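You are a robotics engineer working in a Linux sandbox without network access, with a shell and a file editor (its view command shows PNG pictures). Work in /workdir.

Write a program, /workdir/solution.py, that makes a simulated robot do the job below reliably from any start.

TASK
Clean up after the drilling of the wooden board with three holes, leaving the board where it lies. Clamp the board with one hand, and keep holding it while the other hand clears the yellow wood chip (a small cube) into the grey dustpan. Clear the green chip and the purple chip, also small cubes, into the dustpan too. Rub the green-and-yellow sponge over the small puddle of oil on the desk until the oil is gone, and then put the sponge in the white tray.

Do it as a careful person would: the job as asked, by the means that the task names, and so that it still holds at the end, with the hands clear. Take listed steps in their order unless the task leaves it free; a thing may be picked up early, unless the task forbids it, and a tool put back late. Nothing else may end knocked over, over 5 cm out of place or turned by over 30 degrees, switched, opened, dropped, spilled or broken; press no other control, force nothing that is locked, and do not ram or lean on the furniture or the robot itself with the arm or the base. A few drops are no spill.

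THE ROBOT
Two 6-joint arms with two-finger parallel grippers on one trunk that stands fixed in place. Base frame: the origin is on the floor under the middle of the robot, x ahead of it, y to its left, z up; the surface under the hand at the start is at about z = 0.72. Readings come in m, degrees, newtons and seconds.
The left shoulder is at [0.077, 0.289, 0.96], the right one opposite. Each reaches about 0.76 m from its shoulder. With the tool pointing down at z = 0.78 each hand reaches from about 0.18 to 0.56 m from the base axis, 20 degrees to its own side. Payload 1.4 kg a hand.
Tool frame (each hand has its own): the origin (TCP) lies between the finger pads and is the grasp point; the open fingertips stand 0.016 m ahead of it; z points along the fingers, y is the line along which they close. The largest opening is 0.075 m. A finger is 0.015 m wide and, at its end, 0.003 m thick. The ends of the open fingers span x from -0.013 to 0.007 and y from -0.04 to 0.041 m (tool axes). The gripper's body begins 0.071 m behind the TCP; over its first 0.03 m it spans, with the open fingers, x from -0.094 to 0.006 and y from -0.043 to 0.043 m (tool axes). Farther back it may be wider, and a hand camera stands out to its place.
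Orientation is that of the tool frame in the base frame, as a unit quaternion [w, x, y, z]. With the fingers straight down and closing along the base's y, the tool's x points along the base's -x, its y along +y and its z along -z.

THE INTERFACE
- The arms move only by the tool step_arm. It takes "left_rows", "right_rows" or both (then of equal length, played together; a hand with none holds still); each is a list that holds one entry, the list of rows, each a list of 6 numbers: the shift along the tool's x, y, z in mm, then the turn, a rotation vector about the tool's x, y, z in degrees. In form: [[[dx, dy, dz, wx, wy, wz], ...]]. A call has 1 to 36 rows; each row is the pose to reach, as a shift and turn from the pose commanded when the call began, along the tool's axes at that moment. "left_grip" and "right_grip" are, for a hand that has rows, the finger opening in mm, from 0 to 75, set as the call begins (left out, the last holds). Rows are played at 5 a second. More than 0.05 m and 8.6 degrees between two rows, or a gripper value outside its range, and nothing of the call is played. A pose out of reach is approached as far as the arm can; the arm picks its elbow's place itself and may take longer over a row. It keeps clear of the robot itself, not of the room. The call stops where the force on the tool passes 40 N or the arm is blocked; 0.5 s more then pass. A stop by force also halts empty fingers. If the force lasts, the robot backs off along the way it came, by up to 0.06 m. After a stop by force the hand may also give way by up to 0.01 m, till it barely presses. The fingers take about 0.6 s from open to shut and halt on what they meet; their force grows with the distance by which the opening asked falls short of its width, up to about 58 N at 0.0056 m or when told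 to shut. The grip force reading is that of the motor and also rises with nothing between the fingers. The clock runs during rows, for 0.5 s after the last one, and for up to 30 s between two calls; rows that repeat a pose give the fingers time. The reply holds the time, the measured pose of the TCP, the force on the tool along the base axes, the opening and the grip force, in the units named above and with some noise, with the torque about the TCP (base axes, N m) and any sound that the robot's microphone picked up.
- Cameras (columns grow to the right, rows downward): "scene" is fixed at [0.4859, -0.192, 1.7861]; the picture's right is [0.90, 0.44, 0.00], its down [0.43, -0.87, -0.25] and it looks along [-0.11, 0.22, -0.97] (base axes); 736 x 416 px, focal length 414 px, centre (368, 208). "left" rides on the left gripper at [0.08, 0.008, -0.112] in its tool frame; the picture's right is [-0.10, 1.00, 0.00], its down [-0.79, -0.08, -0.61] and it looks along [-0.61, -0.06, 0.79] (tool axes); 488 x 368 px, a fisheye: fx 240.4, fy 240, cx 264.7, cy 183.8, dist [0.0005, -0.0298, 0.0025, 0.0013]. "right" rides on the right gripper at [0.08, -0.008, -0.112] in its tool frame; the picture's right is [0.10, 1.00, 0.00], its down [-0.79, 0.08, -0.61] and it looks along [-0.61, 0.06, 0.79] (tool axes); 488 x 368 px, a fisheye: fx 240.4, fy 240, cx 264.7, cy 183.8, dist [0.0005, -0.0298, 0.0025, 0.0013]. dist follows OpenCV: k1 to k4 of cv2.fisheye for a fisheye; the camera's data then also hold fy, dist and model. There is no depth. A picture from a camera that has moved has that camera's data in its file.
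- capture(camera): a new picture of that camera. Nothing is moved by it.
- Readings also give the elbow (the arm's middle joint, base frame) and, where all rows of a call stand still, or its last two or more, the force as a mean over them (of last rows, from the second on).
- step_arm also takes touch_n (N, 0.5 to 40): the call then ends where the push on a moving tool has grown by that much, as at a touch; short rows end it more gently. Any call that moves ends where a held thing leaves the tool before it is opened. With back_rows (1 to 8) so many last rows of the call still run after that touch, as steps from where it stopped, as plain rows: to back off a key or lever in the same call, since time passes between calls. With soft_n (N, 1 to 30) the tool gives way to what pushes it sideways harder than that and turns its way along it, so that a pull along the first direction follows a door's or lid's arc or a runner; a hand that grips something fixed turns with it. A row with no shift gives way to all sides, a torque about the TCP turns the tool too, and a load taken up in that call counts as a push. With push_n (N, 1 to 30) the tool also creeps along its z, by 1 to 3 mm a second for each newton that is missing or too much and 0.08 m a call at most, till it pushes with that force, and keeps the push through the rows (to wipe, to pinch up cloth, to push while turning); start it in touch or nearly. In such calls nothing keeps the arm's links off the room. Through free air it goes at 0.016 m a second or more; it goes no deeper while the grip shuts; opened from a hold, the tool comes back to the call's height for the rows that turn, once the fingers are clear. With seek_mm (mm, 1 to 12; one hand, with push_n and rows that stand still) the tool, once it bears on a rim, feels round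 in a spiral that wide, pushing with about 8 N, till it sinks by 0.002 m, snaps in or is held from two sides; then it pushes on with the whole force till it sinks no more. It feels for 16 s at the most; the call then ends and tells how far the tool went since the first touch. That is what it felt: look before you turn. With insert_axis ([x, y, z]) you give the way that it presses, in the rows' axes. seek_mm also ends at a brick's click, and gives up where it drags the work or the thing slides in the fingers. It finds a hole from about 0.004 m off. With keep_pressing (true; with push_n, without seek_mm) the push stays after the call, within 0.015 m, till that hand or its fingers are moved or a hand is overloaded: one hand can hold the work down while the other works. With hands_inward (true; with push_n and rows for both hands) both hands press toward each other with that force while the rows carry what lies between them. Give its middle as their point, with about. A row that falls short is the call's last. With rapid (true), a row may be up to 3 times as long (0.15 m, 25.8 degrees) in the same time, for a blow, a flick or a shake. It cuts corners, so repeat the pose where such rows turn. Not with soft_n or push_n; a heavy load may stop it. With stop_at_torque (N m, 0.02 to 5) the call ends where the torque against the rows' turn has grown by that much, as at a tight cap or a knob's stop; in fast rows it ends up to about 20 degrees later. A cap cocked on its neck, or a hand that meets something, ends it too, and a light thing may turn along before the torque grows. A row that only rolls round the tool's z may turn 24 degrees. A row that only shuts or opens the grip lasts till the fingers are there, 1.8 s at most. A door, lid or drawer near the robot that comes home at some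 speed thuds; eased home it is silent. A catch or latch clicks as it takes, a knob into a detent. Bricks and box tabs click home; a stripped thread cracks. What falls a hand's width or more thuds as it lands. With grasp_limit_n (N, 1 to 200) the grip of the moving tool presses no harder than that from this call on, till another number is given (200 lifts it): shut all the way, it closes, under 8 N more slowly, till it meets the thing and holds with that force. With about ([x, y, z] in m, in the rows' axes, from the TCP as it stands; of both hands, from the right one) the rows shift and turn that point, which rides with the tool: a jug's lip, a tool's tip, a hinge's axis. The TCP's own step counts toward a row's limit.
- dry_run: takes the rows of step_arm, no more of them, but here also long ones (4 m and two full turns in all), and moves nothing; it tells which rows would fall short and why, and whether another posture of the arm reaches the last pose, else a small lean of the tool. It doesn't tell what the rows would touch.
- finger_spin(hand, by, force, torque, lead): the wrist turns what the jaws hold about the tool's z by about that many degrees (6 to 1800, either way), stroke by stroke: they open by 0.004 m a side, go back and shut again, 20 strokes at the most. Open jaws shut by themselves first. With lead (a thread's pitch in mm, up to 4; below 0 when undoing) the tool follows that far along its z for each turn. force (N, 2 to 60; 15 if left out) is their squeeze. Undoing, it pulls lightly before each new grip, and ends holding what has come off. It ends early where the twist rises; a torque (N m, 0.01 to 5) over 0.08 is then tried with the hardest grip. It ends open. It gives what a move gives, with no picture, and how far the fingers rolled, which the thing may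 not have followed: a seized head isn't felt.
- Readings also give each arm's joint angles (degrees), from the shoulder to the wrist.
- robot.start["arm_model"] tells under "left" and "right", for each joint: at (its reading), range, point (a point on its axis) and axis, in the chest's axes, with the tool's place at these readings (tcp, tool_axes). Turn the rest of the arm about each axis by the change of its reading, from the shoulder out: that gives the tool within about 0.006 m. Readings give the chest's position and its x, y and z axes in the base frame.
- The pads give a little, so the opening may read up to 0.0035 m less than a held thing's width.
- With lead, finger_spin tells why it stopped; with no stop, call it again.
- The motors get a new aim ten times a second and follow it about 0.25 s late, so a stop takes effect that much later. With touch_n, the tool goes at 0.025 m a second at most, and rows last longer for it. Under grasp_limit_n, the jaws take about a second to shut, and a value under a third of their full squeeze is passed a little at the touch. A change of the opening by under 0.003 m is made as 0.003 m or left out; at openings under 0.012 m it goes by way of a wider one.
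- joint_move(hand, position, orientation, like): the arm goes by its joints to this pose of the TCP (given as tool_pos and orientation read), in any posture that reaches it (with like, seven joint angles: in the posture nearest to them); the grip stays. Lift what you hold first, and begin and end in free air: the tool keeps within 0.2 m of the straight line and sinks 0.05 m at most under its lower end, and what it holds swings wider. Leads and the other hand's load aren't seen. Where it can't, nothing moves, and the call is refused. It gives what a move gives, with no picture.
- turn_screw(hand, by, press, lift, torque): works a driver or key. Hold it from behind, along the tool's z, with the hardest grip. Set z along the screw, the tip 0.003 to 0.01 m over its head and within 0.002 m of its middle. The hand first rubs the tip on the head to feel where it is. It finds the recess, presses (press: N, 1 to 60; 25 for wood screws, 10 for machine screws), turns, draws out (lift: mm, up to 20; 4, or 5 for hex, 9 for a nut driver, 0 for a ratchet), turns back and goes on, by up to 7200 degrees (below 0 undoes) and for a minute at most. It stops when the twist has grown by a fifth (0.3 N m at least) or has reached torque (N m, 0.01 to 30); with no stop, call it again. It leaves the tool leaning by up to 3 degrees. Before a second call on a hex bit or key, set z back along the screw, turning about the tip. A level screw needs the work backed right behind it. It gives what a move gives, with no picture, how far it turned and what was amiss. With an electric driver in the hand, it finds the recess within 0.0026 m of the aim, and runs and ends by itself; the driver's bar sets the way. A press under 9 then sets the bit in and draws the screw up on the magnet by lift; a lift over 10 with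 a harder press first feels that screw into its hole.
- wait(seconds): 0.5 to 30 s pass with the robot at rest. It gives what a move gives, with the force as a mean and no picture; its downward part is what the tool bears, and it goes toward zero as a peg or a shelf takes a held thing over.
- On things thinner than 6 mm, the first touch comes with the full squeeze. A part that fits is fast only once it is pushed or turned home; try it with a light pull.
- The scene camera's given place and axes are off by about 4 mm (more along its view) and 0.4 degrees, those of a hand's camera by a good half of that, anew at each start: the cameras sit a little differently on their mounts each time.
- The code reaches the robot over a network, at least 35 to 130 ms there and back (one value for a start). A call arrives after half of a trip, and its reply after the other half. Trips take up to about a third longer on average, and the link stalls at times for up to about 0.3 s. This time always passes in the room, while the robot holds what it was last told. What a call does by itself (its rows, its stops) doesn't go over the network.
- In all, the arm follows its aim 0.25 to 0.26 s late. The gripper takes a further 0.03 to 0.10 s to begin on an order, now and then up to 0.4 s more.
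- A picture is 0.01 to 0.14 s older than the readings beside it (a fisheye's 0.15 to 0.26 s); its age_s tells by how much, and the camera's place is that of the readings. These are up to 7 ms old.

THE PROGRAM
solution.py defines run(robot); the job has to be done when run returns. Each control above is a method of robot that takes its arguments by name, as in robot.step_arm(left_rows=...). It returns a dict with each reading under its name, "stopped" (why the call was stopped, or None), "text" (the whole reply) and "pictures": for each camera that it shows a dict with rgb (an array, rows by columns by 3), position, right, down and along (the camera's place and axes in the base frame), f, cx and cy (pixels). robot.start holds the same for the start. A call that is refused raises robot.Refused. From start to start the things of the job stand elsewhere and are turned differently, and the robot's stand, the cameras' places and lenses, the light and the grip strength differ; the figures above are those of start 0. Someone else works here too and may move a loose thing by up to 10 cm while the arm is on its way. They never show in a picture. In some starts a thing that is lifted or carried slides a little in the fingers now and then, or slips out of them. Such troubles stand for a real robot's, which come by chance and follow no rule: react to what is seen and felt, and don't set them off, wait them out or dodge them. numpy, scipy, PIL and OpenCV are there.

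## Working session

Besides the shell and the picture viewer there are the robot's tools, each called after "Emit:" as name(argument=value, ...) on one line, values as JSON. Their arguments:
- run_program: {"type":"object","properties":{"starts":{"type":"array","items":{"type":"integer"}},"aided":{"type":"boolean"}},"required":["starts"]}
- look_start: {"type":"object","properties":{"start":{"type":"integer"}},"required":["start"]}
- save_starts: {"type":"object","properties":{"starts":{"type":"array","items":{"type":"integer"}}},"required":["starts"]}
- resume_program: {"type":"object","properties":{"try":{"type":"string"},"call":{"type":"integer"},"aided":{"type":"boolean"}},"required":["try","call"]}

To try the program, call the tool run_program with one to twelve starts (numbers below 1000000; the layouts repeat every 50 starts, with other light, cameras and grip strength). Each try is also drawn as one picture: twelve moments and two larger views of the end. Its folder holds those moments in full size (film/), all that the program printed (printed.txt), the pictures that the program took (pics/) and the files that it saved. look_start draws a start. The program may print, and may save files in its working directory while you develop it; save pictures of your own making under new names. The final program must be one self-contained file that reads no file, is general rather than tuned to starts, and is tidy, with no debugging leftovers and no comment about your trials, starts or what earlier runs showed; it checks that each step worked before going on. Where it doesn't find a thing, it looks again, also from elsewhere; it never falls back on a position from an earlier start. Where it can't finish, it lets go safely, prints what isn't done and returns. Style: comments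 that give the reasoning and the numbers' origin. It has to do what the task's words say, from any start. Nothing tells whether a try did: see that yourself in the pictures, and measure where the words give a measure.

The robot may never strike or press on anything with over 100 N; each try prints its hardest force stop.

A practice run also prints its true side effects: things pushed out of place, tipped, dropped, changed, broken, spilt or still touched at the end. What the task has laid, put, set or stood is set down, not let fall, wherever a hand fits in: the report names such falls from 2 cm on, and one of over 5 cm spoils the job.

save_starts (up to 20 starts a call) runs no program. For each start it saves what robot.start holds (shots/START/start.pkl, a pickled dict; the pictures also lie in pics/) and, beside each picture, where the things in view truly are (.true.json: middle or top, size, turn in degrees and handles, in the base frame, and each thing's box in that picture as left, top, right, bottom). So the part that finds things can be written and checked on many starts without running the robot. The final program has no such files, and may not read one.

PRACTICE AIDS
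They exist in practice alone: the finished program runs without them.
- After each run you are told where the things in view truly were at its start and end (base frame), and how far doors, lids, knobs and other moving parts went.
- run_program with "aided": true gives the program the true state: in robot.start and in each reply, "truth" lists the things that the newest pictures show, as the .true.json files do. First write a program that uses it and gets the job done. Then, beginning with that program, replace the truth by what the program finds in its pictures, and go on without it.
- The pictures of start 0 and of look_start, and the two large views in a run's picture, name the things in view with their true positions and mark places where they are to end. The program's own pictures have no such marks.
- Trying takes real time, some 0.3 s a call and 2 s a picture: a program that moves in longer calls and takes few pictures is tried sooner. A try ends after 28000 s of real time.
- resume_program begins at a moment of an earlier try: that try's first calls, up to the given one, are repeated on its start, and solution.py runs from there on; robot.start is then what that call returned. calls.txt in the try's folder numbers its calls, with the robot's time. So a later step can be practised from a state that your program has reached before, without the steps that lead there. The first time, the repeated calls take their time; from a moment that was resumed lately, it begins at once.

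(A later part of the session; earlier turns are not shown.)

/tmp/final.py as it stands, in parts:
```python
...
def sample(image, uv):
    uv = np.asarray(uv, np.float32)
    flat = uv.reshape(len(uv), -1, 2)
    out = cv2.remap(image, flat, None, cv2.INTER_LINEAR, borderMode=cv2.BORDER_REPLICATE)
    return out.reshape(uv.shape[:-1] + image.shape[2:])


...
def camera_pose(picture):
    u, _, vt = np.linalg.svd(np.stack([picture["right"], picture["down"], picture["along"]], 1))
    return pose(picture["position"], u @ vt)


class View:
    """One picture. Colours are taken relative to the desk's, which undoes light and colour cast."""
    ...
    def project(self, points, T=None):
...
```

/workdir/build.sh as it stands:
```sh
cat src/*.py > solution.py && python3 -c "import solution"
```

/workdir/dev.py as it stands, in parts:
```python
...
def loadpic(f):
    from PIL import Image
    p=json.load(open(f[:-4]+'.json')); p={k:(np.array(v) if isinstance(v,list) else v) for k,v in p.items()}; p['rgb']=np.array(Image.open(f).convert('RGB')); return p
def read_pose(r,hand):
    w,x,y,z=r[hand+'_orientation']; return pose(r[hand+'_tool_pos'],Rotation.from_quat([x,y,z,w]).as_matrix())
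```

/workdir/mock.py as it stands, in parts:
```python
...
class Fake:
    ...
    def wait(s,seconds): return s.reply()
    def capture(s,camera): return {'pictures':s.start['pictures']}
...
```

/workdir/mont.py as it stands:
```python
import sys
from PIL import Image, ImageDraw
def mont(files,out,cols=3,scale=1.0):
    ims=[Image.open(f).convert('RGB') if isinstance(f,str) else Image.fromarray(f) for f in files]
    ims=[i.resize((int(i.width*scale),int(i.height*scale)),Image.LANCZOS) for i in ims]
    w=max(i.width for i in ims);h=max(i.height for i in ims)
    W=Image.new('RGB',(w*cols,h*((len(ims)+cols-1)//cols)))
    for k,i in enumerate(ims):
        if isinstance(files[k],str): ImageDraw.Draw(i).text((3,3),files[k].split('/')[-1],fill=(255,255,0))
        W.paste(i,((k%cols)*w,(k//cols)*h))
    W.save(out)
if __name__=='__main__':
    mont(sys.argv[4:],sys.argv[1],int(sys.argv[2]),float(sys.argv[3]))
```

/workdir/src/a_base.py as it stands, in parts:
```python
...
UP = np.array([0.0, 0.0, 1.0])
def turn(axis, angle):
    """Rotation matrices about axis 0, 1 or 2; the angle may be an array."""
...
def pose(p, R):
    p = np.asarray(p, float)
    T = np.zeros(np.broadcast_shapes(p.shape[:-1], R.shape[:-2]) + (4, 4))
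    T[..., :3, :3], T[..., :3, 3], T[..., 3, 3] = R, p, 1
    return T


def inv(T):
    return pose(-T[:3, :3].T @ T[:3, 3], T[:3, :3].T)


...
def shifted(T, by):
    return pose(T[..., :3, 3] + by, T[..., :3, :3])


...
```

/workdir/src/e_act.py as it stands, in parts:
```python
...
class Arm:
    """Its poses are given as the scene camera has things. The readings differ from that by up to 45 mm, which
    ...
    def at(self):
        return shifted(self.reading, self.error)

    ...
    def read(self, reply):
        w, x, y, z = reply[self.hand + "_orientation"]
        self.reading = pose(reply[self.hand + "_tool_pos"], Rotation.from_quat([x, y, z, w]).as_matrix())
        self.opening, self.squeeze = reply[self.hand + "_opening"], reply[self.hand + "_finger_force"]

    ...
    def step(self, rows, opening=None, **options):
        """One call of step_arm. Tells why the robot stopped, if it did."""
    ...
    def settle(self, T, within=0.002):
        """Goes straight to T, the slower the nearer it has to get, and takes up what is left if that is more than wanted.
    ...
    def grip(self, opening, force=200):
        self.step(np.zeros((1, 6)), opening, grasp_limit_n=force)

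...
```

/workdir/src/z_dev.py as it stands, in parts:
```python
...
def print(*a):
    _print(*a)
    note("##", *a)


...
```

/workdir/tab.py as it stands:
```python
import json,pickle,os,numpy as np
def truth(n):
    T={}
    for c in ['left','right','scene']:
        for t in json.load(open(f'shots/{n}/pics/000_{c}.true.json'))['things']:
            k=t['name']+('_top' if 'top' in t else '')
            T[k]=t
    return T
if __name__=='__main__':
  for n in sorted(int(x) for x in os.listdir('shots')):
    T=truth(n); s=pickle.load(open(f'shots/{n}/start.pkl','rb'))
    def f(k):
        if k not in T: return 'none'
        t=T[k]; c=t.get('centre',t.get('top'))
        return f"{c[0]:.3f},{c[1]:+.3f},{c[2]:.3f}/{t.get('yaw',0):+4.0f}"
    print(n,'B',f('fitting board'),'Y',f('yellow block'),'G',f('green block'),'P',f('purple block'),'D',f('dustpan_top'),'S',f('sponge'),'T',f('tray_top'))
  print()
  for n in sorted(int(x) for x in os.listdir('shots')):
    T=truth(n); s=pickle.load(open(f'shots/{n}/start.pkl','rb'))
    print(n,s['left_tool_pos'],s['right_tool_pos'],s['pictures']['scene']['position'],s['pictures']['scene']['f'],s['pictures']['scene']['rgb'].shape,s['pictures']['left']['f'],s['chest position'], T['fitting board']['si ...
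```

```bash
cd /workdir && grep -A42 -m1 "^plan right sponge" runs/051_start823/log.txt | cut -c1-175 | grep -v capture
```

```text
plan right sponge 1.2 0.1s pick 0.1 [ 0.444 -0.312  0.749] h-66 l5 c0 partner 0.0 [0.266 0.469 0.979] h+20 l0 c0 gap 525
  [80] 150.6 r n12 at [ 0.443 -0.306  0.838] e [ 0.6  2.4 -1. ] 0.3 F [ 2. -2.  1.] o 75.0 g 0.1  
sight sponge [13.5  0.9  0. ] -1.9 dz -4.4 tilt [-0.3  0.8] share 0.74
  [82] 152.3 r n4 at [ 0.444 -0.313  0.8  ] e [-0.8 -0.6  1.3] 0.4 F [-4.  1.  1.] o 75.0 g 0.0  
  [83] 153.6 r n3 at [ 0.445 -0.312  0.774] e [0.2 0.5 0.2] 0.3 F [-0.  1.  2.] o 75.0 g 0.0  
sight sponge [-4.  -2.3  0. ] -0.4 dz 4.3 tilt [-0.6  1.4] share 0.70
  [85] 154.8 r n1 at [ 0.44  -0.312  0.77 ] e [-4.  -0.  -4.2] 0.9 F [ 6. -1. -3.] o 75.0 g 0.2  
  [86] 155.7 r n1 at [ 0.446 -0.312  0.776] e [ 2.  -0.1  1.8] 0.5 F [ 3.  1. -2.] o 75.0 g 0.1  
  [87] 157.5 r n5 at [ 0.444 -0.313  0.75 ] e [-0.1 -0.8  1.2] 0.2 F [-2.  0.  3.] o 75.0 g 0.0  
arrived sponge error [-9. -1. -6.]
  [89] 160.9 r n1 at [ 0.445 -0.312  0.751]  F [1. 0. 1.] o 43.9 g 4.9 ['grasp_limit_n'] stopped in row 1 (right hand): the held thing left the tool;
  [90] 162.5 r n4 at [ 0.442 -0.312  0.796] e [-2.2  0.2 -3.2] 0.2 F [ 0.  0. -1.] o 43.9 g 4.9  
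  [91] 165.9 r n13 at [ 0.308 -0.099  0.821] e [ 2.9 -0.1  2.2] 0.4 F [ 0. -1.  2.] o 43.9 g 4.3  
  [92] 167.7 r n5 at [ 0.304 -0.098  0.768] e [-0.8  0.6 -0.3] 0.3 F [ 1. -1.  2.] o 43.9 g 4.5  
  [93] 171.7 r n17 at [ 0.304 -0.098  0.751]  F [-3. -2.  5.] o 43.9 g 5.4 ['push_n'] 
  [96] 185.5 r n60 at [ 0.274 -0.061  0.751] e [-4.8 -6.4  0.2] 1.5 F [-4. -2.  5.] o 43.9 g 5.3  
  [97] 187.5 r n6 at [ 0.278 -0.059  0.816] e [ 3.7  1.9 -5.2] 0.8 F [ 3.  2. -3.] o 43.9 g 5.0  
  [98] 190.3 r n10 at [ 0.494 -0.131  0.821] e [-1.3 -0.   1.9] 0.3 F [-6. -2. -1.] o 43.9 g 4.6  
survey boa(0.501 -0.070 0.720 89) pan(0.377 0.280 0.720 179) tra(0.296 -0.287 0.720 100) yel(0.376 0.279 0.725 57) gre(0.377 0.226 0.725 -89) pur(0.383 0.350 0.725 -77) unseen
oil 0 open 1.00 0
  [100] 193.2 r n9 at [ 0.306 -0.097  0.819] e [0.7 1.9 0.4] 0.6 F [ 4.  1. -1.] o 43.9 g 4.2  
  [101] 194.9 r n5 at [ 0.305 -0.098  0.768] e [-0.4  0.4 -0.8] 0.5 F [1. 2. 1.] o 43.9 g 4.3  
  [102] 198.9 r n17 at [ 0.306 -0.097  0.752]  F [ 0. -1.  6.] o 43.9 g 6.1 ['push_n'] 
  [105] 212.8 r n60 at [ 0.277 -0.062  0.751] e [-3.5 -7.6 -0.7] 1.6 F [-5. -3.  7.] o 43.9 g 5.5  
  [106] 214.7 r n6 at [ 0.281 -0.061  0.816] e [ 3.5  1.  -5.3] 1.0 F [-1. -1. -2.] o 43.9 g 4.6  
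  [107] 217.5 r n10 at [ 0.494 -0.129  0.818] e [-1.9  2.  -0.3] 0.5 F [-7. -2. -1.] o 43.9 g 4.3  
survey boa(0.501 -0.070 0.720 89) pan(0.377 0.280 0.720 179) tra(0.296 -0.287 0.720 100) yel(0.376 0.279 0.725 57) gre(0.377 0.226 0.725 -89) pur(0.383 0.350 0.725 -77) unseen
oil 0 open 1.00 0
put right sponge
  [110] 224.8 r n28 at [ 0.402 -0.301  0.824] e [1.7 1.  0.9] 0.7 F [0. 1. 1.] o 43.9 g 4.2  
sight tray [ 2.7 -2.9  0. ] -2.0 dz 5.0 tilt [-1.4  2.7] share 1.00
  [112] 226.7 r n5 at [ 0.295 -0.29   0.822] e [-1.3  0.8 -0.4] 0.8 F [ 3. -0. -1.] o 43.9 g 4.5  
sight tray [-1.1  0.2  0. ] 0.2 dz -3.3 tilt [0.5 0.3] share 1.00
  [114] 228.7 r n6 at [ 0.297 -0.29   0.762] e [0.8 0.5 1.4] 0.5 F [0. 1. 3.] o 43.9 g 5.2  
  [115] 231.1 r n9 at [ 0.297 -0.29   0.759]  F [-1.  1.  6.] o 43.9 g 5.5 ['push_n'] 
  [117] 233.1 r n1 at [ 0.294 -0.291  0.755]  F [ 1.  2. -0.] o 74.9 g 0.1 ['grasp_limit_n'] 
  [118] 235.1 r n6 at [ 0.296 -0.291  0.823] e [ 0.1 -0.7  0.3] 0.4 F [ 0.  0. -2.] o 74.9 g 0.0  
```

```bash
cd /workdir && cat > solution.py <<'E'
import numpy as np
def run(robot):
    s=robot.start
    print({k:(np.round(v,4).tolist() if k!='stopped' else v) for k,v in s.items() if k.startswith('right_') and 'joint' not in k and 'elbow' not in k or k=='stopped'})
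    robot.capture(camera='right')
    for i in range(2):
        r=robot.wait(seconds=0.5); print(r['right_opening'],r['right_finger_force'])
E
```

```text
(no output)
```

Emit:
resume_program(try="050_start823", call=89)

```text
start 823: the program ran to its end; ended at 161 s after 3 calls; force stops 0; side effects: sponge is still touched; picture: runs/052_start823/film.png
truly, at the start (base frame, m): fitting board middle [0.505, -0.07, 0.733], turned 89.0 degrees; yellow block middle [0.575, -0.072, 0.761], turned 134.0 degrees; dustpan top [0.381, 0.282, 0.725], turned 179.0 degrees; green block middle [0.297, 0.095, 0.735], turned 179.0 degrees; purple block middle [0.564, 0.054, 0.735], turned -9.0 degrees; sponge middle [0.452, -0.317, 0.736]; tray top [0.301, -0.288, 0.724], turned 100.0 degrees; dustpan middle [0.419, 0.282, 0.752], turned 179.0 degrees; sorting tray middle [0.301, -0.288, 0.736], turned 100.0 degrees; eraser middle [0.7, -0.05, 0.726], turned 180.0 degrees
truly, at the end (base frame, m): fitting board middle [0.506, -0.071, 0.733], turned 89.0 degrees; yellow block middle [0.384, 0.29, 0.739], turned 104.0 degrees; dustpan top [0.381, 0.282, 0.725], turned 179.0 degrees; green block middle [0.393, 0.24, 0.739], turned -12.0 degrees; purple block middle [0.378, 0.344, 0.739], turned 74.0 degrees; sponge middle [0.448, -0.318, 0.74]; tray top [0.301, -0.288, 0.724], turned 100.0 degrees; sorting tray middle [0.301, -0.288, 0.736], turned 100.0 degrees; USB cable middle [0.261, 0.66, 0.722]; dustpan middle [0.419, 0.282, 0.752], turned 179.0 degrees; eraser middle [0.7, -0.05, 0.726], turned 180.0 degrees; top black filing cabinet drawer middle [0.479, -0.59, 0.49], slid to 0.0 (shut 0.0, open 0.415); ream of paper middle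 [0.57, 0.57, 0.746], turned 170.0 degrees
truly, parts that move: top black filing cabinet drawer slides from 0 (shut) to 415 (open) mm: 0 at the start, 0 to 0 on the way, 0 at the end
{'stopped': 'stopped in row 1 (right hand): the held thing left the tool; the commanded pose is now the measured one', 'right_tool_pos': [0.4496, -0.3117, 0.756], 'right_orientation': [0.043, 0.559, 0.828, -0.014], 'right_wrist_force': [0.7, -0.4, 1.5], 'right_mean force': [-0.88, 0.0, 3.66], 'right_torque': [-0.07, 0.15, 0.03], 'right_opening': 0.0439, 'right_finger_force': 5.0}
0.0439 5.2
0.0439 5.6
```

Emit:
resume_program(try="050_start823", call=90)

```text
start 823: the program ran to its end; ended at 163 s after 3 calls; force stops 0; side effects: none; picture: runs/053_start823/film.png
truly, at the start (base frame, m): fitting board middle [0.505, -0.07, 0.733], turned 89.0 degrees; yellow block middle [0.575, -0.072, 0.761], turned 134.0 degrees; dustpan top [0.381, 0.282, 0.725], turned 179.0 degrees; green block middle [0.297, 0.095, 0.735], turned 179.0 degrees; purple block middle [0.564, 0.054, 0.735], turned -9.0 degrees; sponge middle [0.452, -0.317, 0.736]; tray top [0.301, -0.288, 0.724], turned 100.0 degrees; dustpan middle [0.419, 0.282, 0.752], turned 179.0 degrees; sorting tray middle [0.301, -0.288, 0.736], turned 100.0 degrees; eraser middle [0.7, -0.05, 0.726], turned 180.0 degrees
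truly, at the end (base frame, m): fitting board middle [0.506, -0.071, 0.733], turned 89.0 degrees; yellow block middle [0.384, 0.29, 0.739], turned 104.0 degrees; dustpan top [0.381, 0.282, 0.725], turned 179.0 degrees; green block middle [0.393, 0.24, 0.739], turned -12.0 degrees; purple block middle [0.378, 0.344, 0.739], turned 74.0 degrees; sponge middle [0.452, -0.316, 0.736]; tray top [0.301, -0.288, 0.724], turned 100.0 degrees; sorting tray middle [0.301, -0.288, 0.736], turned 100.0 degrees; USB cable middle [0.261, 0.66, 0.722]; USB cable connector middle [0.266, 0.67, 0.723], turned 0.0 degrees; dustpan middle [0.419, 0.282, 0.752], turned 179.0 degrees; USB cable connector middle [0.207, 0.718, 0.723], turned 180.0 degrees; eraser middle [0.7, -0.05, 0.726], turned 180.0 degrees; ream of paper middle [0.57, 0.57, 0.746], turned 170.0 degrees
{'stopped': None, 'right_tool_pos': [0.4516, -0.3108, 0.7997], 'right_orientation': [0.042, 0.562, 0.826, -0.008], 'right_wrist_force': [0.5, 0.5, -2.8], 'right_torque': [-0.03, -0.07, 0.02], 'right_opening': 0.0429, 'right_finger_force': 0.0}
0.0429 0.0
0.0429 0.1
```

Emit:
resume_program(try="050_start823", call=105)

```text
start 823: the program ran to its end; ended at 183 s after 3 calls; force stops 0; side effects: sponge is still touched; picture: runs/054_start823/film.png
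truly, at the start (base frame, m): fitting board middle [0.505, -0.07, 0.733], turned 89.0 degrees; yellow block middle [0.575, -0.072, 0.761], turned 134.0 degrees; dustpan top [0.381, 0.282, 0.725], turned 179.0 degrees; green block middle [0.297, 0.095, 0.735], turned 179.0 degrees; purple block middle [0.564, 0.054, 0.735], turned -9.0 degrees; sponge middle [0.452, -0.317, 0.736]; tray top [0.301, -0.288, 0.724], turned 100.0 degrees; dustpan middle [0.419, 0.282, 0.752], turned 179.0 degrees; sorting tray middle [0.301, -0.288, 0.736], turned 100.0 degrees; eraser middle [0.7, -0.05, 0.726], turned 180.0 degrees
truly, at the end (base frame, m): fitting board middle [0.506, -0.071, 0.733], turned 89.0 degrees; yellow block middle [0.384, 0.29, 0.739], turned 104.0 degrees; dustpan top [0.381, 0.282, 0.725], turned 179.0 degrees; green block middle [0.393, 0.24, 0.739], turned -12.0 degrees; purple block middle [0.378, 0.344, 0.739], turned 74.0 degrees; sponge middle [0.447, -0.31, 0.753]; tray top [0.301, -0.288, 0.724], turned 100.0 degrees; sorting tray middle [0.301, -0.288, 0.736], turned 100.0 degrees; USB cable middle [0.261, 0.66, 0.722]; USB cable connector middle [0.266, 0.67, 0.723], turned 0.0 degrees; dustpan middle [0.419, 0.282, 0.752], turned 179.0 degrees; eraser middle [0.7, -0.05, 0.726], turned 180.0 degrees; USB cable connector middle [0.207, 0.718, 0.723], turned 180.0 degrees; top black filing cabinet drawer middle [0.479, -0.59, 0.49], slid to 0.0 (shut 0.0, open 0.415); ream of paper middle [0.57, 0.57, 0.746], turned 170.0 degrees
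truly, parts that move: top black filing cabinet drawer slides from 0 (shut) to 415 (open) mm: 0 at the start, 0 to 0 on the way, 0 at the end
{'stopped': None, 'right_tool_pos': [0.4522, -0.3013, 0.7508], 'right_orientation': [0.157, 0.562, 0.809, -0.065], 'right_wrist_force': [0.8, -0.6, -2.3], 'right_mean force': [0.08, -0.3, -2.22], 'right_torque': [-0.02, 0.01, 0.03], 'right_opening': 0.045, 'right_finger_force': 0.1}
0.045 0.0
0.045 0.1
```

```bash
cd /workdir && python mont.py v/a.png 3 1.0 $(ls runs/052_start823/pics/*right.png | tail -1) $(ls runs/053_start823/pics/*right.png | tail -1) $(ls runs/054_start823/pics/*right.png | tail -1); sh build.sh; for f in runs/04[678]*/log.txt; do awk '/^arrived sponge/{getline; a=$0; sub(/.* o /,"",a); split(a,x," "); getline; b=$0; sub(/.* o /,"",b); split(b,y," "); printf "%s/%s>%s ", x[1],x[3],y[3]}' $f; done; echo; grep -h "^sight sponge" runs/04[678]*/log.txt | sed 's/.*share //' | sort | awk '{a[int($1*10)]++} END{for(k in a) print k/10, a[k]}' | sort
```

```text
44.5/5.8>6.1 44.0/5.4>5.3 28.1/9.1>6.5 44.3/6.7>6.3 43.6/7.2>6.0 27.2/7.0>4.7 44.4/6.1>5.6 44.1/5.8>5.6 27.7/9.0>3.5 44.1/6.6>5.6 44.6/5.7>5.1 44.3/6.6>6.1 45.1/6.7>5.6 43.8/6.7>6.7 45.0/6.7>7.0 44.1/5.9>4.8 43.9/5.8>5.5 44.5/7.6>7.0 44.1/6.0>5.8 43.7/6.3>5.8 26.2/8.6>8.0 44.7/6.9>6.5 44.0/6.4>5.3 44.6/6.3>5.8 43.7/6.4>4.5 44.6/5.4>5.3 44.5/6.9>5.9 44.2/7.3>6.0 44.8/6.8>6.6 43.7/6.4>5.0 44.7/6.4>5.4 44.5/4.2>2.9 44.0/6.0>5.5 44.4/6.1>5.1 44.4/6.9>5.9 44.0/6.3>5.4 45.0/0.1>the 44.6/5.1>4.4 44.6/6.4>5.7 26.6/7.7>5.8 45.4/6.2>5.3 44.4/6.8>5.8 44.8/6.6>6.1 44.4/6.0>5.4 
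0 3
0.4 1
0.5 7
0.6 14
0.7 14
0.8 9
0.9 13
1 63
```

View /workdir/v/a.png

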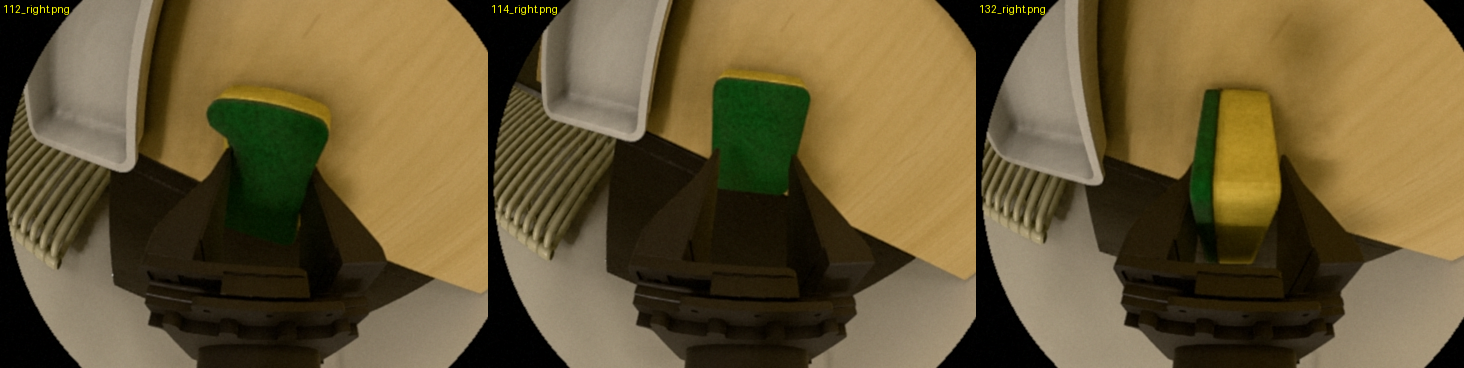

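```bash
cd /workdir && cat > devsrc/exp_sp.py <<'E'


def run(robot):
    robot.start["pictures"] = {**robot.start.get("pictures", {}), "right": robot.capture(camera="right")["pictures"]["right"]}
    arm = Arm(robot, "right")
    def sp():
        r = robot.capture(camera="right")
        t = [x for x in r["truth"] if "sponge" in str(x.get("name"))]
        return np.array(t[0]["middle"]) if t else np.zeros(3)
    T0 = arm.at
    p0 = sp()
    arm.step(np.zeros((14, 6)), push_n=2, insert_axis=(-arm.at[2, :3]).tolist())
    print("desk touched at", ((arm.at - T0)[:3, 3] * 1000).round(1))
    arm.settle(shifted(T0, 0.01 * UP))
    for dz, shut, roll in CASES:
        p = sp()
        T = pose(T0[:3, 3] + (p - p0) * [1, 1, 0] + dz * 1e-3 * UP, T0[:3, :3] @ turn(0, np.radians(roll)))
        arm.settle(shifted(T, 0.015 * UP)); arm.settle(T)
        e = (arm.at - T)[2, 3] * 1000
        arm.grip(shut / 1000, 30)
        a, f = sp(), arm.squeeze
        z0 = arm.at[2, 3]
        arm.settle(shifted(T, 0.02 * UP), 0.004)
        b, g = sp(), arm.squeeze
        print(f"dz {dz}{e:+.1f} shut {shut} roll {roll}: rise {1000*(a[2]-0.736):.1f} f {f} -> lag {1000*(arm.at[2,3]-z0-b[2]+a[2]):.1f} f {g}")
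        arm.settle(T); arm.grip(0.075)
        if sp()[2] > 0.745:
            print("on its side"); return
CASES = [(-8, 44, 0), (-6, 44, 0), (-4, 44, 0), (-4, 48, 0), (-4, 40, 0), (-4, 44, 4), (-4, 44, -4), (-2, 44, 0), (0, 50, 0), (0, 47, 0), (0, 44, 4), (0, 44, -4), (0, 44, 0), (3, 50, 0), (3, 47, 0), (3, 44, 0)]
E
cat src/[a-e]*.py devsrc/exp_sp.py > solution.py; python -c "
import json;print([x for x in json.load(open('shots/23/pics/000_scene.true.json')) if 'sponge' in str(x)])" 2>&1 | cut -c1-400
```

```text
[]
```

Emit:
resume_program(try="050_start823", call=88, aided=true)

```text
start 823: the program crashed; ended at 157 s after 2 calls; force stops 0; side effects: sponge is still touched; picture: runs/055_start823/film.png
truly, at the start (base frame, m): fitting board middle [0.505, -0.07, 0.733], turned 89.0 degrees; yellow block middle [0.575, -0.072, 0.761], turned 134.0 degrees; dustpan top [0.381, 0.282, 0.725], turned 179.0 degrees; green block middle [0.297, 0.095, 0.735], turned 179.0 degrees; purple block middle [0.564, 0.054, 0.735], turned -9.0 degrees; sponge middle [0.452, -0.317, 0.736]; tray top [0.301, -0.288, 0.724], turned 100.0 degrees; dustpan middle [0.419, 0.282, 0.752], turned 179.0 degrees; sorting tray middle [0.301, -0.288, 0.736], turned 100.0 degrees; eraser middle [0.7, -0.05, 0.726], turned 180.0 degrees
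truly, at the end (base frame, m): fitting board middle [0.506, -0.071, 0.733], turned 89.0 degrees; yellow block middle [0.384, 0.29, 0.739], turned 104.0 degrees; dustpan top [0.381, 0.282, 0.725], turned 179.0 degrees; green block middle [0.393, 0.24, 0.739], turned -12.0 degrees; purple block middle [0.378, 0.344, 0.739], turned 74.0 degrees; sponge middle [0.448, -0.318, 0.741]; tray top [0.301, -0.288, 0.724], turned 100.0 degrees; sorting tray middle [0.301, -0.288, 0.736], turned 100.0 degrees; USB cable middle [0.261, 0.66, 0.722]; dustpan middle [0.419, 0.282, 0.752], turned 179.0 degrees; eraser middle [0.7, -0.05, 0.726], turned 180.0 degrees; top black filing cabinet drawer middle [0.479, -0.59, 0.49], slid to 0.0 (shut 0.0, open 0.415); ream of paper middle [0.57, 0.57, 0.746], turned 170.0 degrees
truly, parts that move: top black filing cabinet drawer slides from 0 (shut) to 415 (open) mm: 0 at the start, 0 to 0 on the way, 0 at the end
Traceback (most recent call last):
  File "solution.py", line 1176, in run
    p0 = sp()
  File "solution.py", line 1174, in sp
    return np.array(t[0]["middle"]) if t else np.zeros(3)
                    ~~~~^^^^^^^^^^
KeyError: 'middle'
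```

```bash
cd /workdir && ls runs/055_start823/pics | tail -4; python - <<'E'
import json
d=json.load(open('shots/23/pics/000_scene.true.json'))
print(str(d)[:600])
E
cat dev.py | head -30; python mont.py v/a.png 3 1.0 runs/050_start823/pics/102_right.png $(ls runs/055_start823/pics/*right.png | tail -1)  $(ls runs/051_start823/pics/*right.png | sed -n 5p)
```

```text
111_right.json
111_right.png
112_right.json
112_right.png
{'time_s': 0.0, 'things': [{'name': 'fitting board', 'centre': [0.505, -0.07, 0.733], 'size': [0.064, 0.2, 0.026], 'yaw': 89.0, 'tilt': 0, 'foot_top_z': [0.72, 0.746], 'box': [410, 175, 497, 219]}, {'name': 'yellow block', 'centre': [0.575, -0.072, 0.761], 'size': [0.03, 0.03, 0.03], 'yaw': 134.0, 'tilt': 0, 'foot_top_z': [0.746, 0.776], 'box': [474, 179, 493, 198]}, {'name': 'dustpan', 'top': [0.381, 0.282, 0.725], 'size': [0.143, 0.202], 'yaw': 179.0}, {'name': 'green block', 'centre': [0.297, 0.095, 0.735], 'size': [0.03, 0.03, 0.03], 'yaw': 179.0, 'tilt': 0, 'foot_top_z': [0.72, 0.75], 'bo
import pickle,glob,json,time
from tab import truth
from mont import mont
np.set_printoptions(precision=3,suppress=True,linewidth=170)
def true_things(n):
    T=truth(n%50);o={}
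    for k,t in (('yellow','yellow block'),('green','green block'),('purple','purple block'),('board','fitting board')):
        o[k]=np.array(T[t]['centre'][:2]+[T[t]['foot_top_z'][0],np.radians(T[t]['yaw'])])
    for k,t in (('tray','tray_top'),('pan','dustpan_top')): o[k]=np.array(T[t]['top'][:2]+[DESK,np.radians(T[t]['yaw'])])
    c=np.array(T['sponge']['corners'])[:,:2];e=max((c[1]-c[0]+c[2]-c[3],c[2]-c[1]+c[3]-c[0]),key=np.linalg.norm)
    o['sponge']=np.array(T['sponge']['centre'][:2]+[DESK,np.arctan2(e[1],e[0])])
    return o
def draw(view,T,things,s=1):
    im=cv2.resize(view.rgb,None,fx=s,fy=s,interpolation=cv2.INTER_CUBIC)
    for n,p in things.items():
        E,_=outline(n,p,T[:3,3])
        for a,b in E:
            P=a+np.linspace(0,1,max(2,int(np.linalg.norm(b-a)/0.005)))[:,None]*(b-a)
            for u in view.project(apply(placed(p),P),T): cv2.circle(im,tuple(int(round(v)) for v in (u+0.5)*s-0.5),0 if s<2 else 1,(255,0,0),-1)
    return im
def loadpic(f):
    from PIL import Image
    p=json.load(open(f[:-4]+'.json')); p={k:(np.array(v) if isinstance(v,list) else v) for k,v in p.items()}; p['rgb']=np.array(Image.open(f).convert('RGB')); return p
def read_pose(r,hand):
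    w,x,y,z=r[hand+'_orientation']; return pose(r[hand+'_tool_pos'],Rotation.from_quat([x,y,z,w]).as_matrix())
```

View /workdir/v/a.png

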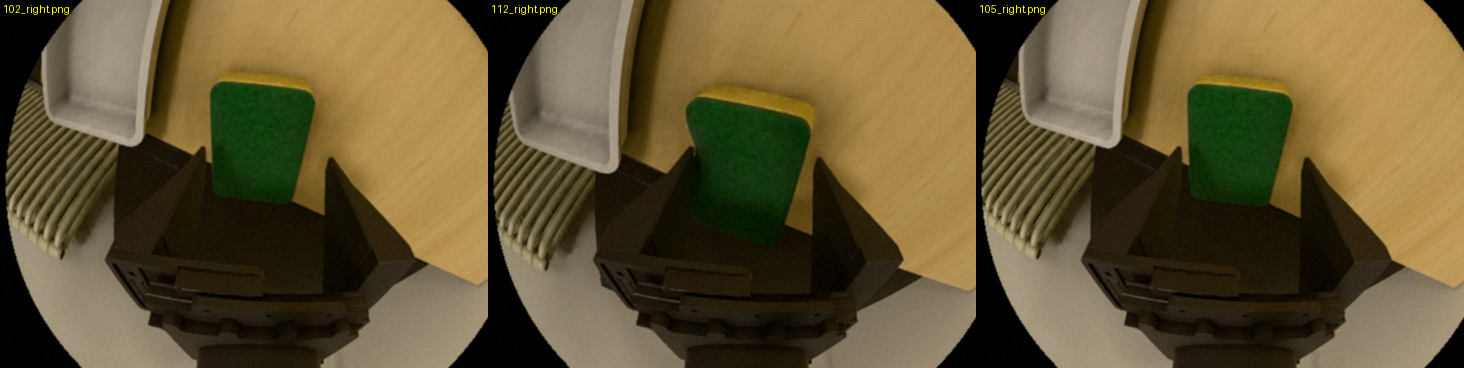

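```bash
cd /workdir && cat > t87.py <<'E'
for f in ('a_base','b_arm','c_vis','d_plan'): exec(open(f'src/{f}.py').read())
exec(open('dev.py').read())
def offs(pic,mount,opening):
    v=View(pic,mount=mount,opening=opening)
    out=[]
    for s in (-1,1):
        P=np.c_[np.full(12,0.006),np.full(12,s*opening/2),np.linspace(-0.03,0.008,12)]
        uv=v.project(P,mount);st=np.arange(-16,16.01,.25)
        prof=sample(v.image[...,1].copy(),uv[:,None]+np.c_[st,0*st])
        d=((prof[:,:-8]-prof[:,8:])*s)
        out.append(st[4:-4][d.argmax(1)]);out[-1]=(st[4:-4][d.sum(0).argmax()],d.mean(0).max())
    return out,v
rows=[];ims=[]
for n in range(50):
    S=pickle.load(open(f'shots/{n}/start.pkl','rb'))
    r=[]
    for h in ('left','right'):
        pic=S['pictures'][h];m=inv(read_pose(S,h))@camera_pose(pic)
        o,v=offs(pic,m,S[h+'_opening']);r+=[o[0][0],o[1][0],min(o[0][1],o[1][1])]
        if n<2:
            im=v.rgb.copy()
            for s in (-1,1):
                for u in v.project(np.c_[np.full(12,0.006),np.full(12,s*.0375),np.linspace(-0.04,0.016,12)],m): im[int(round(u[1])),int(round(u[0]))]=(255,0,0)
            ims.append(cv2.resize(im[120:280,170:370],None,fx=2,fy=2))
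    rows.append(r)
rows=np.array(rows);print(rows[:8]);print('mean',rows.mean(0),'sd',rows.std(0),'min contrast',rows[:,[2,5]].min(0))
mid=np.c_[rows[:,:2].mean(1),rows[:,3:5].mean(1)];print('mid',mid.mean(0),mid.std(0),np.abs(mid).max(0),'width',np.diff(rows[:,:2]).std(),np.diff(rows[:,3:5]).std())
pic=loadpic('runs/050_start823/pics/000_right.png')
for k in ('000','102','119'):
    pic=loadpic(f'runs/050_start823/pics/{k}_right.png')
    print(k,offs(pic,m,0.075)[0])
mont(ims,'v/a.png',4,1)
E
python t87.py
```

```text
[[ 13.5   -10.      0.067   1.75  -11.5     0.073]
 [ 15.     -8.25    0.044   8.75   -7.      0.078]
 [  7.75  -11.75    0.075  -1.    -12.75    0.067]
 [ 13.75  -10.25    0.073  15.    -15.      0.08 ]
 [ 15.    -10.      0.062  15.    -10.75    0.076]
 [ 11.5   -13.75    0.069  15.     -9.5     0.072]
 [ 13.25  -13.5     0.046  12.5    -9.5     0.059]
 [  7.     -7.75    0.063   4.75  -12.5     0.082]]
mean [ 11.145  -8.98    0.063   6.185 -11.715   0.069] sd [3.395 3.305 0.01  6.429 3.099 0.012] min contrast [0.042 0.048]
mid [ 1.083 -2.765] [2.421 3.419] [8.125 9.625] width 4.6304022503449955 7.423947736885006
000 [(np.float64(8.0), np.float32(0.06360524)), (np.float64(-7.75), np.float32(0.10689684))]
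102 [(np.float64(4.0), np.float32(0.060222436)), (np.float64(-9.0), np.float32(0.068830065))]
119 [(np.float64(-12.25), np.float32(0.014415483)), (np.float64(-8.75), np.float32(0.057304468))]
```

View /workdir/v/a.png

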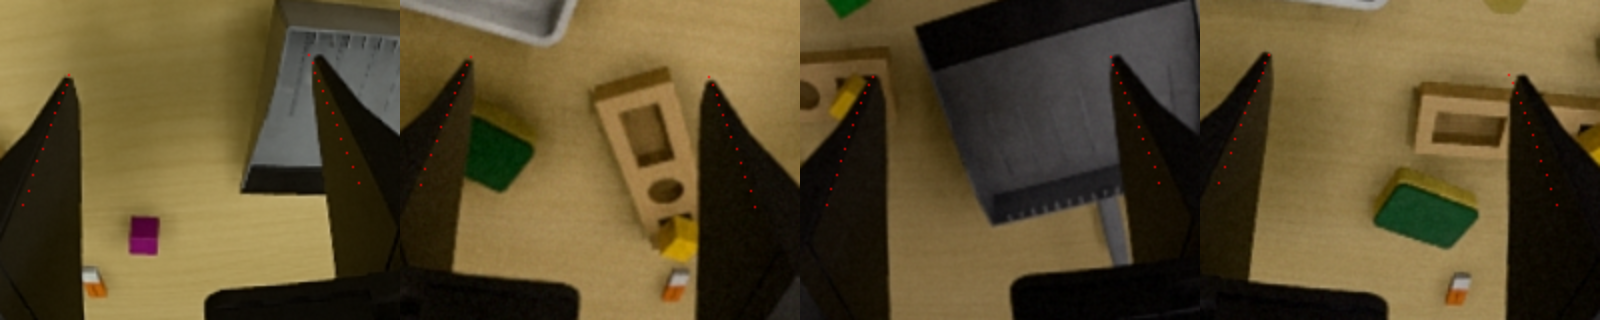

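```bash
cd /workdir; ls; wc -l src/*.py; cat src/[a-f]*.py > solution.py; diff -rq src old/src_049; ls runs 2>/dev/null | tail -5
```

```text
build.sh
chk.py
dev.py
devsrc
e1.py
ed.py
errs.pkl
exp1.py
exp2.py
exp3.py
exp4.py
exp5.py
exp6.py
exp7.py
exp8.py
hyp.npy
kin0.py
log.txt
m0.txt
m1.txt
mock.py
mont.py
oilcheck.py
oilset.pkl
oiltruth.pkl
oilviews.py
old
pics
runs
shots
solution.py
src
start0
t1.py
t10.py
t11.py
t12.py
t13.py
t14.py
t15.py
t16.py
t17.py
t18.py
t19.py
t2.py
t20.py
t21.py
t22.py
t23.py
t24.py
t25.py
t26.py
t27.py
t28.py
t29.py
t3.py
t30.py
t31.py
t32.py
t33.py
t34.py
t35.py
t36.py
t37.py
t38.py
t39.py
t4.py
t40.py
t41.py
t42.py
t43.py
t44.py
t45.py
t46.py
t47.py
t48.py
t49.py
t5.py
t50.py
t51.py
t52.py
t53.py
t54.py
t55.py
t56.py
t57.py
t6.py
t60.py
t61.py
t62.py
t63.py
t64.py
t65.py
t66.py
t67.py
t68.py
t69.py
t7.py
t70.py
t71.py
t72.py
t73.py
t74.py
t75.py
t76.py
t77.py
t78.py
t79.py
t8.py
t80.py
t81.py
t82.py
t83.py
t84.py
t85.py
t86.py
t87.py
t9.py
tab.py
v
   85 src/a_base.py
  110 src/b_arm.py
  417 src/c_vis.py
  404 src/d_plan.py
  149 src/e_act.py
  552 src/f_job.py
  117 src/z_dev.py
 1834 total
051_start823
052_start823
053_start823
054_start823
055_start823
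```

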